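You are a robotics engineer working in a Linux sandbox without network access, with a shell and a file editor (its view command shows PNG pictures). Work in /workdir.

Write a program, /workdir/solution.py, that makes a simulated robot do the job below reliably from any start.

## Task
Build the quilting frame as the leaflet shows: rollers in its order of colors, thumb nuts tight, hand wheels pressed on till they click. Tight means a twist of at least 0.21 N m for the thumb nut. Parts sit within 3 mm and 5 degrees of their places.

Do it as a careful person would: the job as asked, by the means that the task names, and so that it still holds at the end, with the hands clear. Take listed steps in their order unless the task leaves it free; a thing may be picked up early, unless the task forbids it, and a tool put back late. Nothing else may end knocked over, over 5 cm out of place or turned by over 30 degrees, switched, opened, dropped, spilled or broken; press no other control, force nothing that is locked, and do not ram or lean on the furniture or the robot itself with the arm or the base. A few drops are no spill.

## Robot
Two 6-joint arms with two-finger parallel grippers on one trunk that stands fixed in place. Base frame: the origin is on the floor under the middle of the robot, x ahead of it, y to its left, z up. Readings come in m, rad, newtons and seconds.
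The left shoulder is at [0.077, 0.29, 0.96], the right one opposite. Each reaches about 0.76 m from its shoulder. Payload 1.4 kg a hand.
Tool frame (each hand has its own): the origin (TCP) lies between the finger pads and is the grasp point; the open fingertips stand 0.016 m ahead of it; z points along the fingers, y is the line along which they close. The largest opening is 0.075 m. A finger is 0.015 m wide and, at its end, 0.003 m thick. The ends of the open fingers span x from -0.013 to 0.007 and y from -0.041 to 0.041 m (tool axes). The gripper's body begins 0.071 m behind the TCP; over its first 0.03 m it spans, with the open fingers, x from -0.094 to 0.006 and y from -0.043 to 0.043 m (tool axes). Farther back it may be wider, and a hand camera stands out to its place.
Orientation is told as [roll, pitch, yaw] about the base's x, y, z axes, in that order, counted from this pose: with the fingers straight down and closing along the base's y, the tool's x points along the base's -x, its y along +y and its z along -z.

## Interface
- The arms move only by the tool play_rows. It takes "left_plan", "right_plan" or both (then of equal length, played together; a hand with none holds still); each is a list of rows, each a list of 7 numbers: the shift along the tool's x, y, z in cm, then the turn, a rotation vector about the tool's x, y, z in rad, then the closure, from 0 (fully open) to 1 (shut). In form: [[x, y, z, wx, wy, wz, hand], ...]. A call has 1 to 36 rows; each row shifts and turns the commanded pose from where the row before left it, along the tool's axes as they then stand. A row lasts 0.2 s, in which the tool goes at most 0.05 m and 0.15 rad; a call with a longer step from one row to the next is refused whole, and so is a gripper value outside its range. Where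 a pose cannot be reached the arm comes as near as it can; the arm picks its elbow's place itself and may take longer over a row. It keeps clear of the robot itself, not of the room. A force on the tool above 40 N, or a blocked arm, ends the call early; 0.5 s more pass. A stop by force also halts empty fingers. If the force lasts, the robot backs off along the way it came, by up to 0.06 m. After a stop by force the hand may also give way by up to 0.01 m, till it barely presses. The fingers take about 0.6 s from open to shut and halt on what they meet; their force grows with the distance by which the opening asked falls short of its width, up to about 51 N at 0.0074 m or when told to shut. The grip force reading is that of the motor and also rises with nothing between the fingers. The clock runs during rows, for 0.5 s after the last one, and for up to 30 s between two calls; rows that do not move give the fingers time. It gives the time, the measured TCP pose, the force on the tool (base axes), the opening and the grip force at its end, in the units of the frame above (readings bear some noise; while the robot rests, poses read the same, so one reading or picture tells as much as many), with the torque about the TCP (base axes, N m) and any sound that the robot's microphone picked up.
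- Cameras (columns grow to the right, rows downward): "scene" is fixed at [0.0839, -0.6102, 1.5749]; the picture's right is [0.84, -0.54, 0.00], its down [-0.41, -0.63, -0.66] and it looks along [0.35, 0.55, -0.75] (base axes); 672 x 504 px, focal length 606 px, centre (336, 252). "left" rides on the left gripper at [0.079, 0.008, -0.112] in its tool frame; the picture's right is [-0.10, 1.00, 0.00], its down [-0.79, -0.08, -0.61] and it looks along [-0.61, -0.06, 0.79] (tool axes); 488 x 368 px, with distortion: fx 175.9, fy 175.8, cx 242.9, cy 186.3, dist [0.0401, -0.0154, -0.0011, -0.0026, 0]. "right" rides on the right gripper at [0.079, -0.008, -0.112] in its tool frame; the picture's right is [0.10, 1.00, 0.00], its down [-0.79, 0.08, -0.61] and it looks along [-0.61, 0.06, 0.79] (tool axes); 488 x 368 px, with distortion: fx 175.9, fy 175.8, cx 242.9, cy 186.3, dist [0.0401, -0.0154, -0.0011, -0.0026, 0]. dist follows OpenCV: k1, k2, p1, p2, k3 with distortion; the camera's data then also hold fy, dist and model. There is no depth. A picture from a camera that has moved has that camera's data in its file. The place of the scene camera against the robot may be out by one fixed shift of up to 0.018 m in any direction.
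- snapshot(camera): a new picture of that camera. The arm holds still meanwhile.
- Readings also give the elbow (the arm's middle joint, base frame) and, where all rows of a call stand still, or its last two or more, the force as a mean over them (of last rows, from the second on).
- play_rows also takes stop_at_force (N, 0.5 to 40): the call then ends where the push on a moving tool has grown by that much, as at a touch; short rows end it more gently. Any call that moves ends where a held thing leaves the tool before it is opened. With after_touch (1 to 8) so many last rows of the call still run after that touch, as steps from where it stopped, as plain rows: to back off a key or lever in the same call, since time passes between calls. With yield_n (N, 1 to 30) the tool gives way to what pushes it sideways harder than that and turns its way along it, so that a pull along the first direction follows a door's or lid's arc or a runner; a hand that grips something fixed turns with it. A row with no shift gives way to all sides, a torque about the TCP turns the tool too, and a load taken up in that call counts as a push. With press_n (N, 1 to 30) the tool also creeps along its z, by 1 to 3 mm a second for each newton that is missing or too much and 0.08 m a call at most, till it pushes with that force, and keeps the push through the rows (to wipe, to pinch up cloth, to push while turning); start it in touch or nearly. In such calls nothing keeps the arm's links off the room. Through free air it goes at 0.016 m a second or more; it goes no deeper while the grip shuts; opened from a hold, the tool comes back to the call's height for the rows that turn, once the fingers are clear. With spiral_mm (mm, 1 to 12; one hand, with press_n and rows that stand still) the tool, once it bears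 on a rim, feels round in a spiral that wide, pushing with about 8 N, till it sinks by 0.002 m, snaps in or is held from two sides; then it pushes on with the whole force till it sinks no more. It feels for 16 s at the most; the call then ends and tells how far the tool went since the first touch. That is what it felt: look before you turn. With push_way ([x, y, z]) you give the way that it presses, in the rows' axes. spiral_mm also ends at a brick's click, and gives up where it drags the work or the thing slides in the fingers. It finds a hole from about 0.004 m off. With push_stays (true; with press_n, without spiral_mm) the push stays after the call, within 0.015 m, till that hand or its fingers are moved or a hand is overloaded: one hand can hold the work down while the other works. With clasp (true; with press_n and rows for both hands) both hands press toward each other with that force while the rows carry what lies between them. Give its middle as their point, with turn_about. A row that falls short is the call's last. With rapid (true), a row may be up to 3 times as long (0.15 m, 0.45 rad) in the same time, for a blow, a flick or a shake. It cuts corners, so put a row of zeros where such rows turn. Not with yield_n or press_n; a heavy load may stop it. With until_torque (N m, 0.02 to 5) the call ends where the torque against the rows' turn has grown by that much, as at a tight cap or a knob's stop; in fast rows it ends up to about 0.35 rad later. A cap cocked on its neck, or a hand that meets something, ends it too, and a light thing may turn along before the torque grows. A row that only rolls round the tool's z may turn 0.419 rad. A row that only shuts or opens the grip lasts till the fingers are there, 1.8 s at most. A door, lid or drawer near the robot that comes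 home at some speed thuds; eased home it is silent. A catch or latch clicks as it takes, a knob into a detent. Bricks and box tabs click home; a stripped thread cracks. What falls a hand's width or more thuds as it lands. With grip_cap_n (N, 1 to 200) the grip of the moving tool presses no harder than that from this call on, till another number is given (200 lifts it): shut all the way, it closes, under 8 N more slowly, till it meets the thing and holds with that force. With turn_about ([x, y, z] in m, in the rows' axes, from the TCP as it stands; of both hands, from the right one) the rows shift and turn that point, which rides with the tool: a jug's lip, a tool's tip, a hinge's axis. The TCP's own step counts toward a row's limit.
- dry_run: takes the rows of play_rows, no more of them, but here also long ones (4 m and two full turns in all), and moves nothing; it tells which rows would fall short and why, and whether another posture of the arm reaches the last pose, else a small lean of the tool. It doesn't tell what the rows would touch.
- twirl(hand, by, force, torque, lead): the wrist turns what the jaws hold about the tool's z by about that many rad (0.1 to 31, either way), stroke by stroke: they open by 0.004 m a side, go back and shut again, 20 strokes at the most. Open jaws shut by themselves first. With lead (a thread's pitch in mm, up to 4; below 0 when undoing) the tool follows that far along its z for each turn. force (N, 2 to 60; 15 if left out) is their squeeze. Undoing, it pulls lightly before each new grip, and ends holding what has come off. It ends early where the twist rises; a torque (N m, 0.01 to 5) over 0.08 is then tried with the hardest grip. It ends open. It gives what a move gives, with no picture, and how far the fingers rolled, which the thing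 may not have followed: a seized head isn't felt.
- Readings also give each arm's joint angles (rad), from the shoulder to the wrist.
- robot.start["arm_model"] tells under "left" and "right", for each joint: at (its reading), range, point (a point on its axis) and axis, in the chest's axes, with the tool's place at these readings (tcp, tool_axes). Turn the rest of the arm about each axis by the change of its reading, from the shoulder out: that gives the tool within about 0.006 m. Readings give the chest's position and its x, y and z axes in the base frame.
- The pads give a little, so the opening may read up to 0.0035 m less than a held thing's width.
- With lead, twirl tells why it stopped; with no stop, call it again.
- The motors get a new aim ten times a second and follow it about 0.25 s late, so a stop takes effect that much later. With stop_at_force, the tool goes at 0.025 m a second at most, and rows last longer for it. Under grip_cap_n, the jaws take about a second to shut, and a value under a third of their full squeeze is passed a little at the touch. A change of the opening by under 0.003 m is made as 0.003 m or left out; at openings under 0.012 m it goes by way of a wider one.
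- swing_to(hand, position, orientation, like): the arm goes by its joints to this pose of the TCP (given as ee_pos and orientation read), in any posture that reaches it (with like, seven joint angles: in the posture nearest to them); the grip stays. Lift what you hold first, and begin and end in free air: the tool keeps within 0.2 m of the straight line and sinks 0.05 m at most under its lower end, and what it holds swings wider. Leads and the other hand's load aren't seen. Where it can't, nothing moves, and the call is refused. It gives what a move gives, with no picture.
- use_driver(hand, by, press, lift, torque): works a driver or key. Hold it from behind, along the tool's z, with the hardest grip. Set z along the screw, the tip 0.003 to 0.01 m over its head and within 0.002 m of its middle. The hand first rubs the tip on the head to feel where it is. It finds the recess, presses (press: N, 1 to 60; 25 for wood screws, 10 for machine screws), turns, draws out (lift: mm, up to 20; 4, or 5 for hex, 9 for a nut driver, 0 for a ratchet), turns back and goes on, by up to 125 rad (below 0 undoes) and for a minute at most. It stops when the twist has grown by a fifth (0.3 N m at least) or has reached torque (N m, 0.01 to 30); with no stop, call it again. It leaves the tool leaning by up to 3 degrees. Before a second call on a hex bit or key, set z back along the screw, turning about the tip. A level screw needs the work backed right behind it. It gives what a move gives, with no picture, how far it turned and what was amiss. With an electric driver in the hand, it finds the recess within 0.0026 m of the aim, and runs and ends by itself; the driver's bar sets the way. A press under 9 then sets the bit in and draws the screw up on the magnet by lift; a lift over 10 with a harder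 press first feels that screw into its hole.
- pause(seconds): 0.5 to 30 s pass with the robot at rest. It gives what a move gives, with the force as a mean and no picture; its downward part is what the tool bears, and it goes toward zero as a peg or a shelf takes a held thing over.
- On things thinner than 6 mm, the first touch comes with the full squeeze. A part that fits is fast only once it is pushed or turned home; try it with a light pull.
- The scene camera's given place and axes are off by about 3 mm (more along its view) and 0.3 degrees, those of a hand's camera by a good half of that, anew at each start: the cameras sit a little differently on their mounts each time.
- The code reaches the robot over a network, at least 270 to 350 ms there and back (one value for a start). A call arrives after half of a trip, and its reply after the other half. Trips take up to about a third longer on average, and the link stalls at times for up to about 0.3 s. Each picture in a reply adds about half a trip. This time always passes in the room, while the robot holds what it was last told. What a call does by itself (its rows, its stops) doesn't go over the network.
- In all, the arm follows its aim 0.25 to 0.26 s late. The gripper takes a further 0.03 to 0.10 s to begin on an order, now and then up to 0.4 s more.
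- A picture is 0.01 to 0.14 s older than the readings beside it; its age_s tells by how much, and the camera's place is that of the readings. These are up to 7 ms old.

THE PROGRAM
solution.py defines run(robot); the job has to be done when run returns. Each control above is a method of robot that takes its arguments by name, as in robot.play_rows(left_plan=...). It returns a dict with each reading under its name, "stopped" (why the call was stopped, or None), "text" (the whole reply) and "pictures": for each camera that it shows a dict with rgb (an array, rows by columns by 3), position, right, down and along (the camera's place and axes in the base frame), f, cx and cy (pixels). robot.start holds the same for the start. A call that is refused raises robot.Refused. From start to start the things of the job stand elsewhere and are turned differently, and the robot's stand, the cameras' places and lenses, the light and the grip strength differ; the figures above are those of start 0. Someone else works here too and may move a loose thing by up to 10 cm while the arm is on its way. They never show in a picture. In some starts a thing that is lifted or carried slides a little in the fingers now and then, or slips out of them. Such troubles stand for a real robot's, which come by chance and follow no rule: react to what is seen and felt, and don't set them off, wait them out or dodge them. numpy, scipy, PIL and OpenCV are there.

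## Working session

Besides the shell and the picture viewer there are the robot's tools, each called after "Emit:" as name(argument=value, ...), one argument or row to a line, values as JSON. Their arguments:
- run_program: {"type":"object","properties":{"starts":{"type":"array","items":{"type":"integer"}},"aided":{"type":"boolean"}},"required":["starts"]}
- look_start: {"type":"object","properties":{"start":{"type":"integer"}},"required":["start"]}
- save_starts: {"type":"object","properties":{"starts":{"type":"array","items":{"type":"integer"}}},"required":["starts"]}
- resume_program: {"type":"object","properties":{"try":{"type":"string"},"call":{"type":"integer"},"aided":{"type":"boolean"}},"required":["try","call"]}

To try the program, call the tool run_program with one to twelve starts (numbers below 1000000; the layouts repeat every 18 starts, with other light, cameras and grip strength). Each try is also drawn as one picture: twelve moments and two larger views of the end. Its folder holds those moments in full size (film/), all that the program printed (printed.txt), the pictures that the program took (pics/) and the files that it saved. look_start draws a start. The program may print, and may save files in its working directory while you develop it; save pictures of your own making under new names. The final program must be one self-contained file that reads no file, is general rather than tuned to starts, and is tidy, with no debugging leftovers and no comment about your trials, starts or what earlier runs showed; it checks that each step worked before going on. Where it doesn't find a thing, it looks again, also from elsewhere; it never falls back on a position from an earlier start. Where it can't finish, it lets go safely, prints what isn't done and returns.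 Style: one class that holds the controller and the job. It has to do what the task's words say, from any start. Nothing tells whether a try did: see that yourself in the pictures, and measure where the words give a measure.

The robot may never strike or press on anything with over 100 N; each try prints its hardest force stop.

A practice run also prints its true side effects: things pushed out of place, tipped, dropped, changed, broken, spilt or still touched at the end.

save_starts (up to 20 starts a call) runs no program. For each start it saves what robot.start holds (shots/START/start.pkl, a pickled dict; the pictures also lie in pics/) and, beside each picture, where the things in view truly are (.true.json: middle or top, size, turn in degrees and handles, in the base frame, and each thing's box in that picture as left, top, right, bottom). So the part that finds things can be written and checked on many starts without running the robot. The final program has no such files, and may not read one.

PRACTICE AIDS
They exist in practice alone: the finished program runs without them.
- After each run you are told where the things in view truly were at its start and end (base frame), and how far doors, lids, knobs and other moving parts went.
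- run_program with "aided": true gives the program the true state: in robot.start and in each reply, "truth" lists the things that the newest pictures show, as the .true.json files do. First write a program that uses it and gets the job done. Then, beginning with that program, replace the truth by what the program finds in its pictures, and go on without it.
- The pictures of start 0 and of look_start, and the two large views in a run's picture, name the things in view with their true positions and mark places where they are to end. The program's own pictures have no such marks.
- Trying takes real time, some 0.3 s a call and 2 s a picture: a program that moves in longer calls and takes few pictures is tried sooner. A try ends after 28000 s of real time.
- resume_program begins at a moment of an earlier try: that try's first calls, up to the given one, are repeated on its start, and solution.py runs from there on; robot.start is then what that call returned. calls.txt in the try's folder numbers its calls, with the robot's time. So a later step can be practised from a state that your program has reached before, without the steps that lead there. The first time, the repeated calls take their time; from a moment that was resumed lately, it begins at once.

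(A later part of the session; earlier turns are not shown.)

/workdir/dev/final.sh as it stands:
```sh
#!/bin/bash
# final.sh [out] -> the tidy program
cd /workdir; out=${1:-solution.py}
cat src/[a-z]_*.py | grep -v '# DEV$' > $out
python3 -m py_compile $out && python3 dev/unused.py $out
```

Emit:
run_program(
  starts=[162,163,164,165,166,167,168,169,170,171,172,173],
)

```text
start 162: the program ran to its end; ended at 3060 s after 1243 calls; force stops 0; side effects: none; picture: runs/040_start162/film.png
truly, at the start (base frame, m): frame base middle [0.548, -0.017, 0.792], turned -86.0 degrees; side cheek middle [0.537, -0.19, 0.767], turned -87.0 degrees; cap rail middle [0.533, -0.309, 0.747], turned -87.0 degrees; side cheek middle [0.545, -0.259, 0.767], turned -86.0 degrees; cap rail middle [0.507, -0.365, 0.747], turned -95.0 degrees; orange roller middle [0.551, 0.154, 0.76], turned -89.0 degrees; white roller middle [0.551, 0.258, 0.76], turned -89.0 degrees; blue roller middle [0.551, 0.206, 0.76], turned -89.0 degrees; washer middle [0.492, 0.433, 0.756], turned -6.0 degrees; washer middle [0.546, 0.427, 0.756], turned -6.0 degrees; washer middle [0.6, 0.421, 0.756], turned -6.0 degrees; washer middle [0.653, 0.415, 0.756], turned -6.0 degrees; hand wheel middle [0.418, 0.333, 0.749], turned 0.0 degrees; hand wheel middle [0.572, 0.337, 0.749], turned 7.0 degrees; hand wheel middle [0.691, 0.352, 0.749], turned 23.0 degrees; thumb nut middle [0.481, -0.429, 0.748], turned -30.0 degrees
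truly, at the end (base frame, m): frame base middle [0.552, -0.019, 0.792], turned -86.0 degrees; side cheek middle [0.559, -0.119, 0.785], turned -86.0 degrees; cap rail middle [0.545, 0.081, 0.82], turned -86.0 degrees; side cheek middle [0.546, 0.082, 0.785], turned -86.0 degrees; cap rail middle [0.558, -0.119, 0.82], turned -86.0 degrees; orange roller middle [0.496, -0.028, 0.806], turned 4.0 degrees; white roller middle [0.554, -0.025, 0.806], turned -176.0 degrees; blue roller middle [0.611, -0.021, 0.806], turned 4.0 degrees; washer middle [0.651, -0.113, 0.828], turned -40.0 degrees; washer middle [0.454, 0.076, 0.828], turned -49.0 degrees; washer middle [0.638, 0.087, 0.828], turned -42.0 degrees; hand wheel middle [0.503, -0.142, 0.806], turned 4.0 degrees; hand wheel middle [0.618, -0.134, 0.806], turned -176.0 degrees; hand wheel middle [0.561, -0.138, 0.806], turned 4.0 degrees; thumb nut middle [0.466, -0.124, 0.837], turned 13.0 degrees; thumb nut middle [0.651, -0.113, 0.837], turned 29.0 degrees
The orange catches on its way in.
The nut catches on its way in.
The wheel catches on its way in.
The quilting frame is built.

start 163: the program ran to its end; ended at 3162 s after 1276 calls; force stops 0; side effects: none; picture: runs/040_start163/film.png
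truly, at the start (base frame, m): frame base middle [0.542, -0.01, 0.792], turned -93.0 degrees; side cheek middle [0.496, -0.189, 0.767], turned -89.0 degrees; cap rail middle [0.538, -0.312, 0.747], turned -87.0 degrees; side cheek middle [0.56, -0.253, 0.767], turned -86.0 degrees; cap rail middle [0.593, -0.366, 0.747], turned -86.0 degrees; orange roller middle [0.563, 0.167, 0.76], turned -90.0 degrees; white roller middle [0.563, 0.271, 0.76], turned -90.0 degrees; blue roller middle [0.563, 0.219, 0.76], turned -90.0 degrees; washer middle [0.431, 0.463, 0.756], turned -6.0 degrees; washer middle [0.484, 0.457, 0.756], turned -6.0 degrees; washer middle [0.538, 0.451, 0.756], turned -6.0 degrees; washer middle [0.592, 0.445, 0.756], turned -6.0 degrees; hand wheel middle [0.467, 0.345, 0.749], turned -3.0 degrees; hand wheel middle [0.552, 0.38, 0.749], turned 14.0 degrees; hand wheel middle [0.705, 0.339, 0.749], turned 6.0 degrees; thumb nut middle [0.428, -0.396, 0.748], turned -2.0 degrees
truly, at the end (base frame, m): frame base middle [0.54, -0.012, 0.792], turned -93.0 degrees; side cheek middle [0.547, 0.089, 0.785], turned -93.0 degrees; cap rail middle [0.546, 0.087, 0.82], turned -93.0 degrees; side cheek middle [0.534, -0.111, 0.785], turned -94.0 degrees; cap rail middle [0.533, -0.112, 0.82], turned -93.0 degrees; orange roller middle [0.482, -0.015, 0.806], turned -4.0 degrees; white roller middle [0.541, -0.019, 0.806], turned 176.0 degrees; blue roller middle [0.598, -0.022, 0.806], turned -4.0 degrees; washer middle [0.454, 0.093, 0.828], turned -19.0 degrees; washer middle [0.639, 0.082, 0.828], turned -35.0 degrees; hand wheel middle [0.533, -0.132, 0.806], turned -4.0 degrees; hand wheel middle [0.591, -0.136, 0.806], turned -4.0 degrees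; hand wheel middle [0.474, -0.129, 0.806], turned 176.0 degrees; thumb nut middle [0.627, -0.117, 0.837], turned 14.0 degrees; thumb nut middle [0.453, 0.093, 0.837], turned 41.0 degrees; thumb nut middle [0.639, 0.082, 0.837], turned 40.0 degrees
The blue catches on its way in.
The rail catches on its way in.
The nut catches on its way in.
Mishap: the wheel is no longer in its place.
The wheel catches on its way in.
The quilting frame is built.

start 164: the program ran to its end; ended at 3030 s after 1258 calls; force stops 0; side effects: none; picture: runs/040_start164/film.png
truly, at the start (base frame, m): frame base middle [0.559, -0.009, 0.792], turned -92.0 degrees; side cheek middle [0.54, -0.191, 0.767], turned -85.0 degrees; cap rail middle [0.597, -0.315, 0.747], turned -90.0 degrees; side cheek middle [0.56, -0.246, 0.767], turned -90.0 degrees; cap rail middle [0.543, -0.366, 0.747], turned -88.0 degrees; orange roller middle [0.563, 0.167, 0.76], turned -90.0 degrees; white roller middle [0.563, 0.271, 0.76], turned -90.0 degrees; blue roller middle [0.563, 0.219, 0.76], turned -90.0 degrees; washer middle [0.442, 0.421, 0.756], turned -8.0 degrees; washer middle [0.496, 0.413, 0.756], turned -8.0 degrees; washer middle [0.549, 0.406, 0.756], turned -8.0 degrees; washer middle [0.603, 0.398, 0.756], turned -8.0 degrees; hand wheel middle [0.422, 0.341, 0.749], turned 3.0 degrees; hand wheel middle [0.546, 0.338, 0.749], turned -5.0 degrees; hand wheel middle [0.737, 0.354, 0.749], turned -27.0 degrees; thumb nut middle [0.448, -0.42, 0.748], turned 3.0 degrees
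truly, at the end (base frame, m): frame base middle [0.563, -0.01, 0.792], turned -92.0 degrees; side cheek middle [0.561, -0.109, 0.785], turned -92.0 degrees; cap rail middle [0.565, 0.091, 0.82], turned -92.0 degrees; side cheek middle [0.567, 0.091, 0.785], turned -92.0 degrees; cap rail middle [0.558, -0.11, 0.82], turned -92.0 degrees; orange roller middle [0.506, -0.014, 0.806], turned -2.0 degrees; white roller middle [0.564, -0.016, 0.806], turned -2.0 degrees; blue roller middle [0.622, -0.018, 0.806], turned 178.0 degrees; washer middle [0.467, -0.107, 0.828], turned -43.0 degrees; washer middle [0.473, 0.092, 0.828], turned -44.0 degrees; hand wheel middle [0.56, -0.129, 0.806], turned -1.0 degrees; hand wheel middle [0.502, -0.127, 0.806], turned 178.0 degrees; thumb nut middle [0.473, 0.093, 0.837], turned 50.0 degrees; thumb nut middle [0.466, -0.107, 0.837], turned 43.0 degrees; thumb nut middle [0.652, -0.113, 0.837], turned 39.0 degrees; thumb nut middle [0.659, 0.087, 0.837], turned 25.0 degrees
The washer catches on its way in.
The washer catches on its way in.
The washer catches on its way in.
The nut catches on its way in.
The wheel catches on its way in.
The wheel catches on its way in.
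Mishap: the wheel is no longer in its place.
The quilting frame is built.

start 165: the program ran to its end; ended at 2918 s after 1192 calls; force stops 0; side effects: none; picture: runs/040_start165/film.png
truly, at the start (base frame, m): frame base middle [0.549, 0.003, 0.792], turned -91.0 degrees; side cheek middle [0.494, -0.178, 0.767], turned -97.0 degrees; cap rail middle [0.554, -0.317, 0.747], turned -89.0 degrees; side cheek middle [0.513, -0.233, 0.767], turned -94.0 degrees; cap rail middle [0.571, -0.368, 0.747], turned -86.0 degrees; orange roller middle [0.587, 0.177, 0.76], turned -92.0 degrees; white roller middle [0.591, 0.281, 0.76], turned -92.0 degrees; blue roller middle [0.589, 0.229, 0.76], turned -92.0 degrees; washer middle [0.444, 0.427, 0.756], turned 11.0 degrees; washer middle [0.497, 0.437, 0.756], turned 11.0 degrees; washer middle [0.55, 0.448, 0.756], turned 11.0 degrees; washer middle [0.603, 0.459, 0.756], turned 11.0 degrees; hand wheel middle [0.425, 0.254, 0.749], turned 28.0 degrees; hand wheel middle [0.493, 0.347, 0.749], turned 21.0 degrees; hand wheel middle [0.665, 0.365, 0.749], turned 20.0 degrees; thumb nut middle [0.399, -0.421, 0.748], turned 13.0 degrees
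truly, at the end (base frame, m): frame base middle [0.545, 0.001, 0.792], turned -90.0 degrees; side cheek middle [0.545, -0.098, 0.785], turned -89.0 degrees; cap rail middle [0.544, 0.1, 0.82], turned -90.0 degrees; side cheek middle [0.545, 0.102, 0.785], turned -90.0 degrees; cap rail middle [0.545, -0.099, 0.82], turned -90.0 degrees; orange roller middle [0.487, -0.006, 0.806], turned 0.0 degrees; white roller middle [0.545, -0.005, 0.806], turned 180.0 degrees; blue roller middle [0.603, -0.005, 0.806], turned 0.0 degrees; washer middle [0.638, -0.097, 0.828], turned -39.0 degrees; washer middle [0.637, 0.102, 0.828], turned -36.0 degrees; washer middle [0.452, 0.1, 0.828], turned -40.0 degrees; hand wheel middle [0.603, -0.119, 0.806], turned 0.0 degrees; hand wheel middle [0.544, -0.119, 0.806], turned 0.0 degrees; hand wheel middle [0.487, -0.119, 0.806], turned -180.0 degrees; thumb nut middle [0.453, -0.099, 0.837], turned 36.0 degrees; thumb nut middle [0.638, 0.102, 0.837], turned 65.0 degrees
Mishap: the wheel is no longer in its place.
The quilting frame is built.

start 166: the program ran to its end; ended at 2284 s after 805 calls; force stops 0; side effects: qf washer0 on the floor; picture: runs/040_start166/film.png
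truly, at the start (base frame, m): frame base middle [0.537, -0.014, 0.792], turned -97.0 degrees; side cheek middle [0.56, -0.19, 0.767], turned -90.0 degrees; cap rail middle [0.514, -0.3, 0.747], turned -99.0 degrees; side cheek middle [0.519, -0.236, 0.767], turned -90.0 degrees; cap rail middle [0.547, -0.361, 0.747], turned -86.0 degrees; orange roller middle [0.563, 0.167, 0.76], turned -90.0 degrees; white roller middle [0.563, 0.271, 0.76], turned -90.0 degrees; blue roller middle [0.563, 0.219, 0.76], turned -90.0 degrees; washer middle [0.485, 0.463, 0.756], turned -15.0 degrees; washer middle [0.537, 0.448, 0.756], turned -15.0 degrees; washer middle [0.589, 0.434, 0.756], turned -15.0 degrees; washer middle [0.641, 0.42, 0.756], turned -15.0 degrees; hand wheel middle [0.418, 0.356, 0.749], turned 4.0 degrees; hand wheel middle [0.524, 0.345, 0.749], turned 2.0 degrees; hand wheel middle [0.654, 0.346, 0.749], turned -7.0 degrees; thumb nut middle [0.441, -0.421, 0.748], turned 8.0 degrees
truly, at the end (base frame, m): frame base middle [0.493, -0.037, 0.792], turned -100.0 degrees; side cheek middle [0.511, 0.062, 0.785], turned -100.0 degrees; cap rail middle [0.511, 0.063, 0.82], turned -100.0 degrees; side cheek middle [0.476, -0.136, 0.785], turned -100.0 degrees; cap rail middle [0.474, -0.136, 0.82], turned -100.0 degrees; orange roller middle [0.436, -0.033, 0.806], turned -10.0 degrees; white roller middle [0.492, -0.044, 0.806], turned 170.0 degrees; blue roller middle [0.549, -0.054, 0.806], turned -10.0 degrees; washer middle [0.375, -0.677, 0.001], turned 158.0 degrees; washer middle [0.42, 0.078, 0.828], turned -52.0 degrees; washer middle [0.567, -0.151, 0.828], turned -81.0 degrees; washer middle [0.602, 0.045, 0.828], turned -44.0 degrees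; hand wheel middle [0.418, 0.356, 0.749], turned 4.0 degrees; hand wheel middle [0.524, 0.345, 0.749], turned 2.0 degrees; hand wheel middle [0.654, 0.346, 0.749], turned -7.0 degrees; thumb nut middle [0.441, -0.421, 0.748], turned 8.0 degrees
The cheek catches on its way in.
Mishap: the rail is no longer in its place.
Mishap: an arm did not get through: stopped in row 31 (left hand): the held thing left the tool; the commanded pose is now the measured one.
The washer catches on its way in.
The washer catches on its way in.
Mishap: no washer is to be found.
Mishap: no washer is to be found.
Mishap: no washer is to be found.
Mishap: no washer is to be found.
Mishap: no washer is to be found.
Mishap: no washer is to be found.
Mishap: no washer is to be found.
Giving up: no washer is to be found.
Not done: washer, nut, nut, nut, nut, wheel, wheel, wheel.

start 167: the program ran to its end; ended at 3146 s after 1266 calls; force stops 0; side effects: none; picture: runs/040_start167/film.png
truly, at the start (base frame, m): frame base middle [0.555, -0.01, 0.792], turned -89.0 degrees; side cheek middle [0.505, -0.174, 0.767], turned -91.0 degrees; cap rail middle [0.485, -0.292, 0.747], turned -82.0 degrees; side cheek middle [0.557, -0.227, 0.767], turned -97.0 degrees; cap rail middle [0.589, -0.362, 0.747], turned -97.0 degrees; orange roller middle [0.523, 0.174, 0.76], turned -87.0 degrees; white roller middle [0.518, 0.278, 0.76], turned -87.0 degrees; blue roller middle [0.52, 0.226, 0.76], turned -87.0 degrees; washer middle [0.513, 0.403, 0.756], turned 7.0 degrees; washer middle [0.567, 0.409, 0.756], turned 7.0 degrees; washer middle [0.621, 0.416, 0.756], turned 7.0 degrees; washer middle [0.674, 0.422, 0.756], turned 7.0 degrees; hand wheel middle [0.451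, 0.374, 0.749], turned 12.0 degrees; hand wheel middle [0.532, 0.343, 0.749], turned -10.0 degrees; hand wheel middle [0.706, 0.32, 0.749], turned 15.0 degrees; thumb nut middle [0.409, -0.393, 0.748], turned -7.0 degrees
truly, at the end (base frame, m): frame base middle [0.558, -0.007, 0.792], turned -89.0 degrees; side cheek middle [0.561, -0.106, 0.785], turned -89.0 degrees; cap rail middle [0.56, -0.107, 0.82], turned -88.0 degrees; side cheek middle [0.556, 0.093, 0.785], turned -88.0 degrees; cap rail middle [0.555, 0.092, 0.82], turned -89.0 degrees; orange roller middle [0.501, -0.015, 0.806], turned 1.0 degrees; white roller middle [0.559, -0.014, 0.806], turned -179.0 degrees; blue roller middle [0.617, -0.012, 0.806], turned 1.0 degrees; washer middle [0.468, -0.109, 0.828], turned -9.0 degrees; washer middle [0.463, 0.091, 0.828], turned -21.0 degrees; hand wheel middle [0.562, -0.128, 0.806], turned -179.0 degrees; hand wheel middle [0.619, -0.126, 0.806], turned -180.0 degrees; hand wheel middle [0.504, -0.129, 0.806], turned -179.0 degrees; thumb nut middle [0.468, -0.109, 0.837], turned 21.0 degrees; thumb nut middle [0.649, 0.095, 0.837], turned 28.0 degrees; thumb nut middle [0.654, -0.105, 0.837], turned 8.0 degrees
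The rail catches on its way in.
The washer catches on its way in.
The washer catches on its way in.
Mishap: the nut is no longer in its place.
The wheel catches on its way in.
The wheel catches on its way in.
The quilting frame is built.

start 168: the program ran to its end; ended at 3992 s after 1611 calls; force stops 4, the hardest at 54 N; side effects: none; picture: runs/040_start168/film.png
truly, at the start (base frame, m): frame base middle [0.539, -0.027, 0.792], turned -95.0 degrees; side cheek middle [0.51, -0.189, 0.767], turned -89.0 degrees; cap rail middle [0.573, -0.314, 0.747], turned -90.0 degrees; side cheek middle [0.509, -0.252, 0.767], turned -82.0 degrees; cap rail middle [0.576, -0.355, 0.747], turned -91.0 degrees; orange roller middle [0.573, 0.173, 0.76], turned -92.0 degrees; white roller middle [0.577, 0.277, 0.76], turned -92.0 degrees; blue roller middle [0.575, 0.225, 0.76], turned -92.0 degrees; washer middle [0.446, 0.404, 0.756], turned 12.0 degrees; washer middle [0.498, 0.416, 0.756], turned 12.0 degrees; washer middle [0.551, 0.428, 0.756], turned 12.0 degrees; washer middle [0.604, 0.439, 0.756], turned 12.0 degrees; hand wheel middle [0.465, 0.34, 0.749], turned -3.0 degrees; hand wheel middle [0.545, 0.336, 0.749], turned -3.0 degrees; hand wheel middle [0.759, 0.214, 0.749], turned 10.0 degrees; thumb nut middle [0.42, -0.359, 0.748], turned 23.0 degrees
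truly, at the end (base frame, m): frame base middle [0.542, -0.026, 0.792], turned -95.0 degrees; side cheek middle [0.532, -0.125, 0.785], turned -95.0 degrees; cap rail middle [0.549, 0.073, 0.82], turned -95.0 degrees; side cheek middle [0.551, 0.074, 0.785], turned -95.0 degrees; cap rail middle [0.531, -0.126, 0.82], turned -95.0 degrees; orange roller middle [0.483, -0.027, 0.806], turned -6.0 degrees; white roller middle [0.541, -0.032, 0.806], turned 175.0 degrees; blue roller middle [0.599, -0.038, 0.806], turned -6.0 degrees; washer middle [0.458, 0.082, 0.828], turned -35.0 degrees; washer middle [0.643, 0.065, 0.828], turned -33.0 degrees; hand wheel middle [0.53, -0.146, 0.806], turned -5.0 degrees; hand wheel middle [0.588, -0.151, 0.806], turned -5.0 degrees; hand wheel middle [0.472, -0.14, 0.806], turned -6.0 degrees; thumb nut middle [0.44, -0.117, 0.837], turned 36.0 degrees; thumb nut middle [0.625, -0.134, 0.837], turned -18.0 degrees; thumb nut middle [0.458, 0.082, 0.837], turned 10.0 degrees
Mishap: an arm did not get through: stopped in row 6 (right hand): the held thing left the tool; the commanded pose is now the measured one.
Mishap: an arm did not get through: stopped in row 5 (right hand): the held thing left the tool; the commanded pose is now the measured one.
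The nut catches on its way in.
The nut catches on its way in.
Mishap: the right hand did not get through: stopped in row 5 (right hand): the force on the tool passed its limit at 46 N (the readings are from after the stop); the commanded pose is now the measured one.
Mishap: an arm did not get through: stopped in row 6 (right hand): the arm was blocked (hand on something outside); the commanded pose is now the measured one.
Mishap: an arm did not get through: stopped in row 2 (right hand): the force on the tool passed its limit at 40 N (the readings are from after the stop); the commanded pose is now the measured one.
Mishap: an arm did not get through: stopped in row 8 (right hand): the arm was blocked; the commanded pose is now the measured one.
Mishap: an arm did not get through: stopped in row 4 (left hand): the force on the tool passed its limit at 54 N (the readings are from after the stop); the commanded pose is now the measured one.
Mishap: an arm did not get through: stopped in row 4 (left hand): the force on the tool passed its limit at 51 N (the readings are from after the stop); the commanded pose is now the measured one.
The nut catches on its way in.
The nut catches on its way in.
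The nut catches on its way in.
The nut catches on its way in.
The nut catches on its way in.
Mishap: the nut does not go in.
Mishap: the washer does not sit in its place.
Mishap: the fingers shut to 0.0283 m on the washer.
The nut catches on its way in.
The quilting frame is built.

start 169: the program ran to its end; ended at 3370 s after 1349 calls; force stops 0; side effects: none; picture: runs/040_start169/film.png
truly, at the start (base frame, m): frame base middle [0.556, -0.021, 0.792], turned -89.0 degrees; side cheek middle [0.504, -0.186, 0.767], turned -94.0 degrees; cap rail middle [0.561, -0.311, 0.747], turned -91.0 degrees; side cheek middle [0.497, -0.243, 0.767], turned -83.0 degrees; cap rail middle [0.518, -0.351, 0.747], turned -90.0 degrees; orange roller middle [0.55, 0.153, 0.76], turned -94.0 degrees; white roller middle [0.557, 0.256, 0.76], turned -94.0 degrees; blue roller middle [0.553, 0.205, 0.76], turned -94.0 degrees; washer middle [0.525, 0.401, 0.756], turned 4.0 degrees; washer middle [0.579, 0.405, 0.756], turned 4.0 degrees; washer middle [0.633, 0.409, 0.756], turned 4.0 degrees; washer middle [0.687, 0.413, 0.756], turned 4.0 degrees; hand wheel middle [0.398, 0.314, 0.749], turned -6.0 degrees; hand wheel middle [0.494, 0.326, 0.749], turned -2.0 degrees; hand wheel middle [0.628, 0.323, 0.749], turned 10.0 degrees; thumb nut middle [0.448, -0.427, 0.748], turned 5.0 degrees
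truly, at the end (base frame, m): frame base middle [0.559, -0.018, 0.792], turned -88.0 degrees; side cheek middle [0.562, -0.118, 0.785], turned -88.0 degrees; cap rail middle [0.555, 0.083, 0.82], turned -88.0 degrees; side cheek middle [0.557, 0.083, 0.785], turned -88.0 degrees; cap rail middle [0.56, -0.118, 0.82], turned -88.0 degrees; orange roller middle [0.501, -0.025, 0.806], turned 2.0 degrees; white roller middle [0.56, -0.024, 0.806], turned 2.0 degrees; blue roller middle [0.618, -0.022, 0.806], turned 1.0 degrees; washer middle [0.648, 0.084, 0.828], turned -19.0 degrees; washer middle [0.463, 0.078, 0.828], turned -24.0 degrees; hand wheel middle [0.504, -0.139, 0.806], turned -178.0 degrees; hand wheel middle [0.563, -0.137, 0.806], turned -178.0 degrees; hand wheel middle [0.621, -0.136, 0.806], turned 2.0 degrees; thumb nut middle [0.468, -0.121, 0.837], turned 50.0 degrees; thumb nut middle [0.654, -0.116, 0.837], turned -132.0 degrees; thumb nut middle [0.649, 0.084, 0.837], turned 39.0 degrees
The cheek catches on its way in.
The cheek catches on its way in.
The nut catches on its way in.
Mishap: the wheel is no longer in its place.
Mishap: the wheel is no longer in its place.
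Mishap: the wheel is no longer in its place.
The quilting frame is built.

start 170: the program ran to its end; ended at 3034 s after 1224 calls; force stops 0; side effects: none; picture: runs/040_start170/film.png
truly, at the start (base frame, m): frame base middle [0.543, -0.009, 0.792], turned -93.0 degrees; side cheek middle [0.525, -0.183, 0.767], turned -94.0 degrees; cap rail middle [0.484, -0.308, 0.747], turned -90.0 degrees; side cheek middle [0.541, -0.242, 0.767], turned -96.0 degrees; cap rail middle [0.56, -0.348, 0.747], turned -89.0 degrees; orange roller middle [0.537, 0.171, 0.76], turned -95.0 degrees; white roller middle [0.547, 0.275, 0.76], turned -95.0 degrees; blue roller middle [0.542, 0.223, 0.76], turned -95.0 degrees; washer middle [0.426, 0.413, 0.756], turned 19.0 degrees; washer middle [0.477, 0.431, 0.756], turned 19.0 degrees; washer middle [0.529, 0.448, 0.756], turned 19.0 degrees; washer middle [0.58, 0.465, 0.756], turned 19.0 degrees; hand wheel middle [0.498, 0.348, 0.749], turned 6.0 degrees; hand wheel middle [0.555, 0.341, 0.749], turned 0.0 degrees; hand wheel middle [0.701, 0.353, 0.749], turned -19.0 degrees; thumb nut middle [0.473, -0.394, 0.748], turned -12.0 degrees
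truly, at the end (base frame, m): frame base middle [0.545, -0.009, 0.792], turned -93.0 degrees; side cheek middle [0.539, -0.108, 0.785], turned -93.0 degrees; cap rail middle [0.549, 0.09, 0.82], turned -93.0 degrees; side cheek middle [0.55, 0.091, 0.785], turned -93.0 degrees; cap rail middle [0.538, -0.109, 0.82], turned -93.0 degrees; orange roller middle [0.486, -0.012, 0.806], turned -3.0 degrees; white roller middle [0.544, -0.016, 0.806], turned 177.0 degrees; blue roller middle [0.602, -0.019, 0.806], turned -3.0 degrees; washer middle [0.631, -0.113, 0.828], turned -42.0 degrees; washer middle [0.447, -0.103, 0.828], turned -36.0 degrees; washer middle [0.457, 0.095, 0.828], turned -26.0 degrees; hand wheel middle [0.538, -0.129, 0.806], turned -3.0 degrees; hand wheel middle [0.595, -0.132, 0.806], turned 174.0 degrees; hand wheel middle [0.48, -0.126, 0.806], turned 177.0 degrees; thumb nut middle [0.632, -0.114, 0.837], turned 15.0 degrees; thumb nut middle [0.457, 0.096, 0.837], turned 22.0 degrees
The rail catches on its way in.
The washer catches on its way in.
Mishap: the wheel is no longer in its place.
The wheel catches on its way in.
The quilting frame is built.

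start 171: the program ran to its end; ended at 3166 s after 1256 calls; force stops 0; side effects: none; picture: runs/040_start171/film.png
truly, at the start (base frame, m): frame base middle [0.543, -0.015, 0.792], turned -91.0 degrees; side cheek middle [0.553, -0.203, 0.767], turned -93.0 degrees; cap rail middle [0.553, -0.307, 0.747], turned -89.0 degrees; side cheek middle [0.485, -0.251, 0.767], turned -91.0 degrees; cap rail middle [0.659, -0.36, 0.747], turned -83.0 degrees; orange roller middle [0.593, 0.179, 0.76], turned -90.0 degrees; white roller middle [0.593, 0.283, 0.76], turned -90.0 degrees; blue roller middle [0.593, 0.231, 0.76], turned -90.0 degrees; washer middle [0.436, 0.425, 0.756], turned -1.0 degrees; washer middle [0.49, 0.425, 0.756], turned -1.0 degrees; washer middle [0.544, 0.424, 0.756], turned -1.0 degrees; washer middle [0.598, 0.423, 0.756], turned -1.0 degrees; hand wheel middle [0.441, 0.323, 0.749], turned 8.0 degrees; hand wheel middle [0.545, 0.348, 0.749], turned 8.0 degrees; hand wheel middle [0.635, 0.339, 0.749], turned 3.0 degrees; thumb nut middle [0.413, -0.402, 0.748], turned -12.0 degrees
truly, at the end (base frame, m): frame base middle [0.546, -0.017, 0.792], turned -92.0 degrees; side cheek middle [0.549, 0.084, 0.785], turned -92.0 degrees; cap rail middle [0.548, 0.083, 0.82], turned -92.0 degrees; side cheek middle [0.543, -0.116, 0.785], turned -92.0 degrees; cap rail middle [0.543, -0.117, 0.82], turned -92.0 degrees; orange roller middle [0.488, -0.021, 0.806], turned -2.0 degrees; white roller middle [0.546, -0.023, 0.806], turned 178.0 degrees; blue roller middle [0.603, -0.025, 0.806], turned -2.0 degrees; washer middle [0.634, -0.12, 0.828], turned -50.0 degrees; washer middle [0.642, 0.08, 0.828],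 turned -25.0 degrees; washer middle [0.457, 0.087, 0.828], turned -33.0 degrees; hand wheel middle [0.484, -0.135, 0.806], turned -2.0 degrees; hand wheel middle [0.542, -0.137, 0.806], turned 177.0 degrees; hand wheel middle [0.6, -0.139, 0.806], turned -2.0 degrees; thumb nut middle [0.635, -0.12, 0.837], turned 21.0 degrees; thumb nut middle [0.449, -0.113, 0.837], turned -22.0 degrees
The washer catches on its way in.
The nut catches on its way in.
The nut catches on its way in.
The nut catches on its way in.
Mishap: the wheel is no longer in its place.
The quilting frame is built.

start 172: the program ran to its end; ended at 3069 s after 1238 calls; force stops 0; side effects: none; picture: runs/040_start172/film.png
truly, at the start (base frame, m): frame base middle [0.54, -0.018, 0.792], turned -93.0 degrees; side cheek middle [0.529, -0.201, 0.767], turned -94.0 degrees; cap rail middle [0.529, -0.321, 0.747], turned -89.0 degrees; side cheek middle [0.555, -0.257, 0.767], turned -85.0 degrees; cap rail middle [0.579, -0.37, 0.747], turned -91.0 degrees; orange roller middle [0.549, 0.166, 0.76], turned -86.0 degrees; white roller middle [0.541, 0.27, 0.76], turned -86.0 degrees; blue roller middle [0.545, 0.218, 0.76], turned -86.0 degrees; washer middle [0.526, 0.415, 0.756], turned 0.0 degrees; washer middle [0.58, 0.415, 0.756], turned 0.0 degrees; washer middle [0.634, 0.415, 0.756], turned 0.0 degrees; washer middle [0.688, 0.416, 0.756], turned 0.0 degrees; hand wheel middle [0.431, 0.375, 0.749], turned -16.0 degrees; hand wheel middle [0.519, 0.349, 0.749], turned 23.0 degrees; hand wheel middle [0.722, 0.333, 0.749], turned 35.0 degrees; thumb nut middle [0.429, -0.419, 0.748], turned 18.0 degrees
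truly, at the end (base frame, m): frame base middle [0.545, -0.016, 0.792], turned -93.0 degrees; side cheek middle [0.54, -0.116, 0.785], turned -93.0 degrees; cap rail middle [0.539, -0.116, 0.82], turned -93.0 degrees; side cheek middle [0.551, 0.084, 0.785], turned -93.0 degrees; cap rail middle [0.549, 0.084, 0.82], turned -93.0 degrees; orange roller middle [0.488, -0.019, 0.806], turned -3.0 degrees; white roller middle [0.546, -0.022, 0.806], turned 177.0 degrees; blue roller middle [0.603, -0.025, 0.806], turned -3.0 degrees; washer middle [0.447, -0.111, 0.828], turned -47.0 degrees; washer middle [0.458, 0.089, 0.828], turned -57.0 degrees; hand wheel middle [0.596, -0.139, 0.806], turned 176.0 degrees; hand wheel middle [0.539, -0.136, 0.806], turned -3.0 degrees; hand wheel middle [0.481, -0.132, 0.806], turned 177.0 degrees; thumb nut middle [0.447, -0.111, 0.837], turned 50.0 degrees; thumb nut middle [0.458, 0.089, 0.837], turned 22.0 degrees; thumb nut middle [0.643, 0.078, 0.837], turned 13.0 degrees
Mishap: an arm did not get through: stopped in row 5 (right hand): the held thing left the tool; the commanded pose is now the measured one.
The wheel catches on its way in.
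The wheel catches on its way in.
The quilting frame is built.

start 173: the program ran to its end; ended at 1871 s after 658 calls; force stops 0; side effects: qf washer3 on the floor; picture: runs/040_start173/film.png
truly, at the start (base frame, m): frame base middle [0.379, -0.393, 0.792], turned -138.0 degrees; side cheek middle [0.269, -0.526, 0.767], turned -136.0 degrees; cap rail middle [0.157, -0.585, 0.747], turned -132.0 degrees; side cheek middle [0.197, -0.536, 0.767], turned -143.0 degrees; cap rail middle [0.088, -0.605, 0.747], turned -135.0 degrees; orange roller middle [0.504, -0.259, 0.76], turned -137.0 degrees; white roller middle [0.58, -0.188, 0.76], turned -137.0 degrees; blue roller middle [0.542, -0.223, 0.76], turned -137.0 degrees; washer middle [0.686, -0.052, 0.756], turned -42.0 degrees; washer middle [0.726, -0.088, 0.756], turned -42.0 degrees; hand wheel middle [0.572, -0.08, 0.749], turned -73.0 degrees; hand wheel middle [0.751, -0.231, 0.749], turned -11.0 degrees; hand wheel middle [0.706, -0.29, 0.749], turned -73.0 degrees; thumb nut middle [0.024, -0.612, 0.748], turned -22.0 degrees; thumb nut middle [0.049, -0.667, 0.748], turned -42.0 degrees; thumb nut middle [0.261, -0.706, 0.748], turned -41.0 degrees
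truly, at the end (base frame, m): frame base middle [0.367, -0.241, 0.804], turned -87.0 degrees; side cheek middle [0.373, -0.341, 0.792], turned -87.0 degrees; cap rail middle [0.241, -0.429, 0.8], turned 157.0 degrees; side cheek middle [0.362, -0.141, 0.802], turned -87.0 degrees; cap rail middle [0.36, -0.144, 0.837], turned -87.0 degrees; orange roller middle [0.309, -0.253, 0.814], turned 4.0 degrees; white roller middle [0.366, -0.249, 0.817], turned 4.0 degrees; blue roller middle [0.424, -0.246, 0.821], turned 0.0 degrees; washer middle [0.6, 0.011, 0.744], turned -40.0 degrees; washer middle [0.64, -0.036, 0.746], turned -29.0 degrees; washer middle [0.453, -0.14, 0.85], turned -12.0 degrees; hand wheel middle [0.599, -0.068, 0.749], turned -82.0 degrees; hand wheel middle [0.751, -0.231, 0.749], turned -11.0 degrees; hand wheel middle [0.706, -0.29, 0.749], turned -73.0 degrees; thumb nut middle [0.024, -0.612, 0.748], turned -22.0 degrees; thumb nut middle [0.049, -0.667, 0.748], turned -42.0 degrees
Mishap: the washer is no longer in its place.
Mishap: the frame is no longer in its place.
Mishap: the frame is not to be found.
Mishap: the washer is no longer in its place.
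Mishap: the washer is no longer in its place.
Mishap: the washer is no longer in its place.
Mishap: the fingers shut to 0.0000 m on the washer.
Giving up: the fingers shut to 0.0000 m on the washer.
Not done: washer, washer, nut, nut, nut, nut, wheel, wheel, wheel.
```

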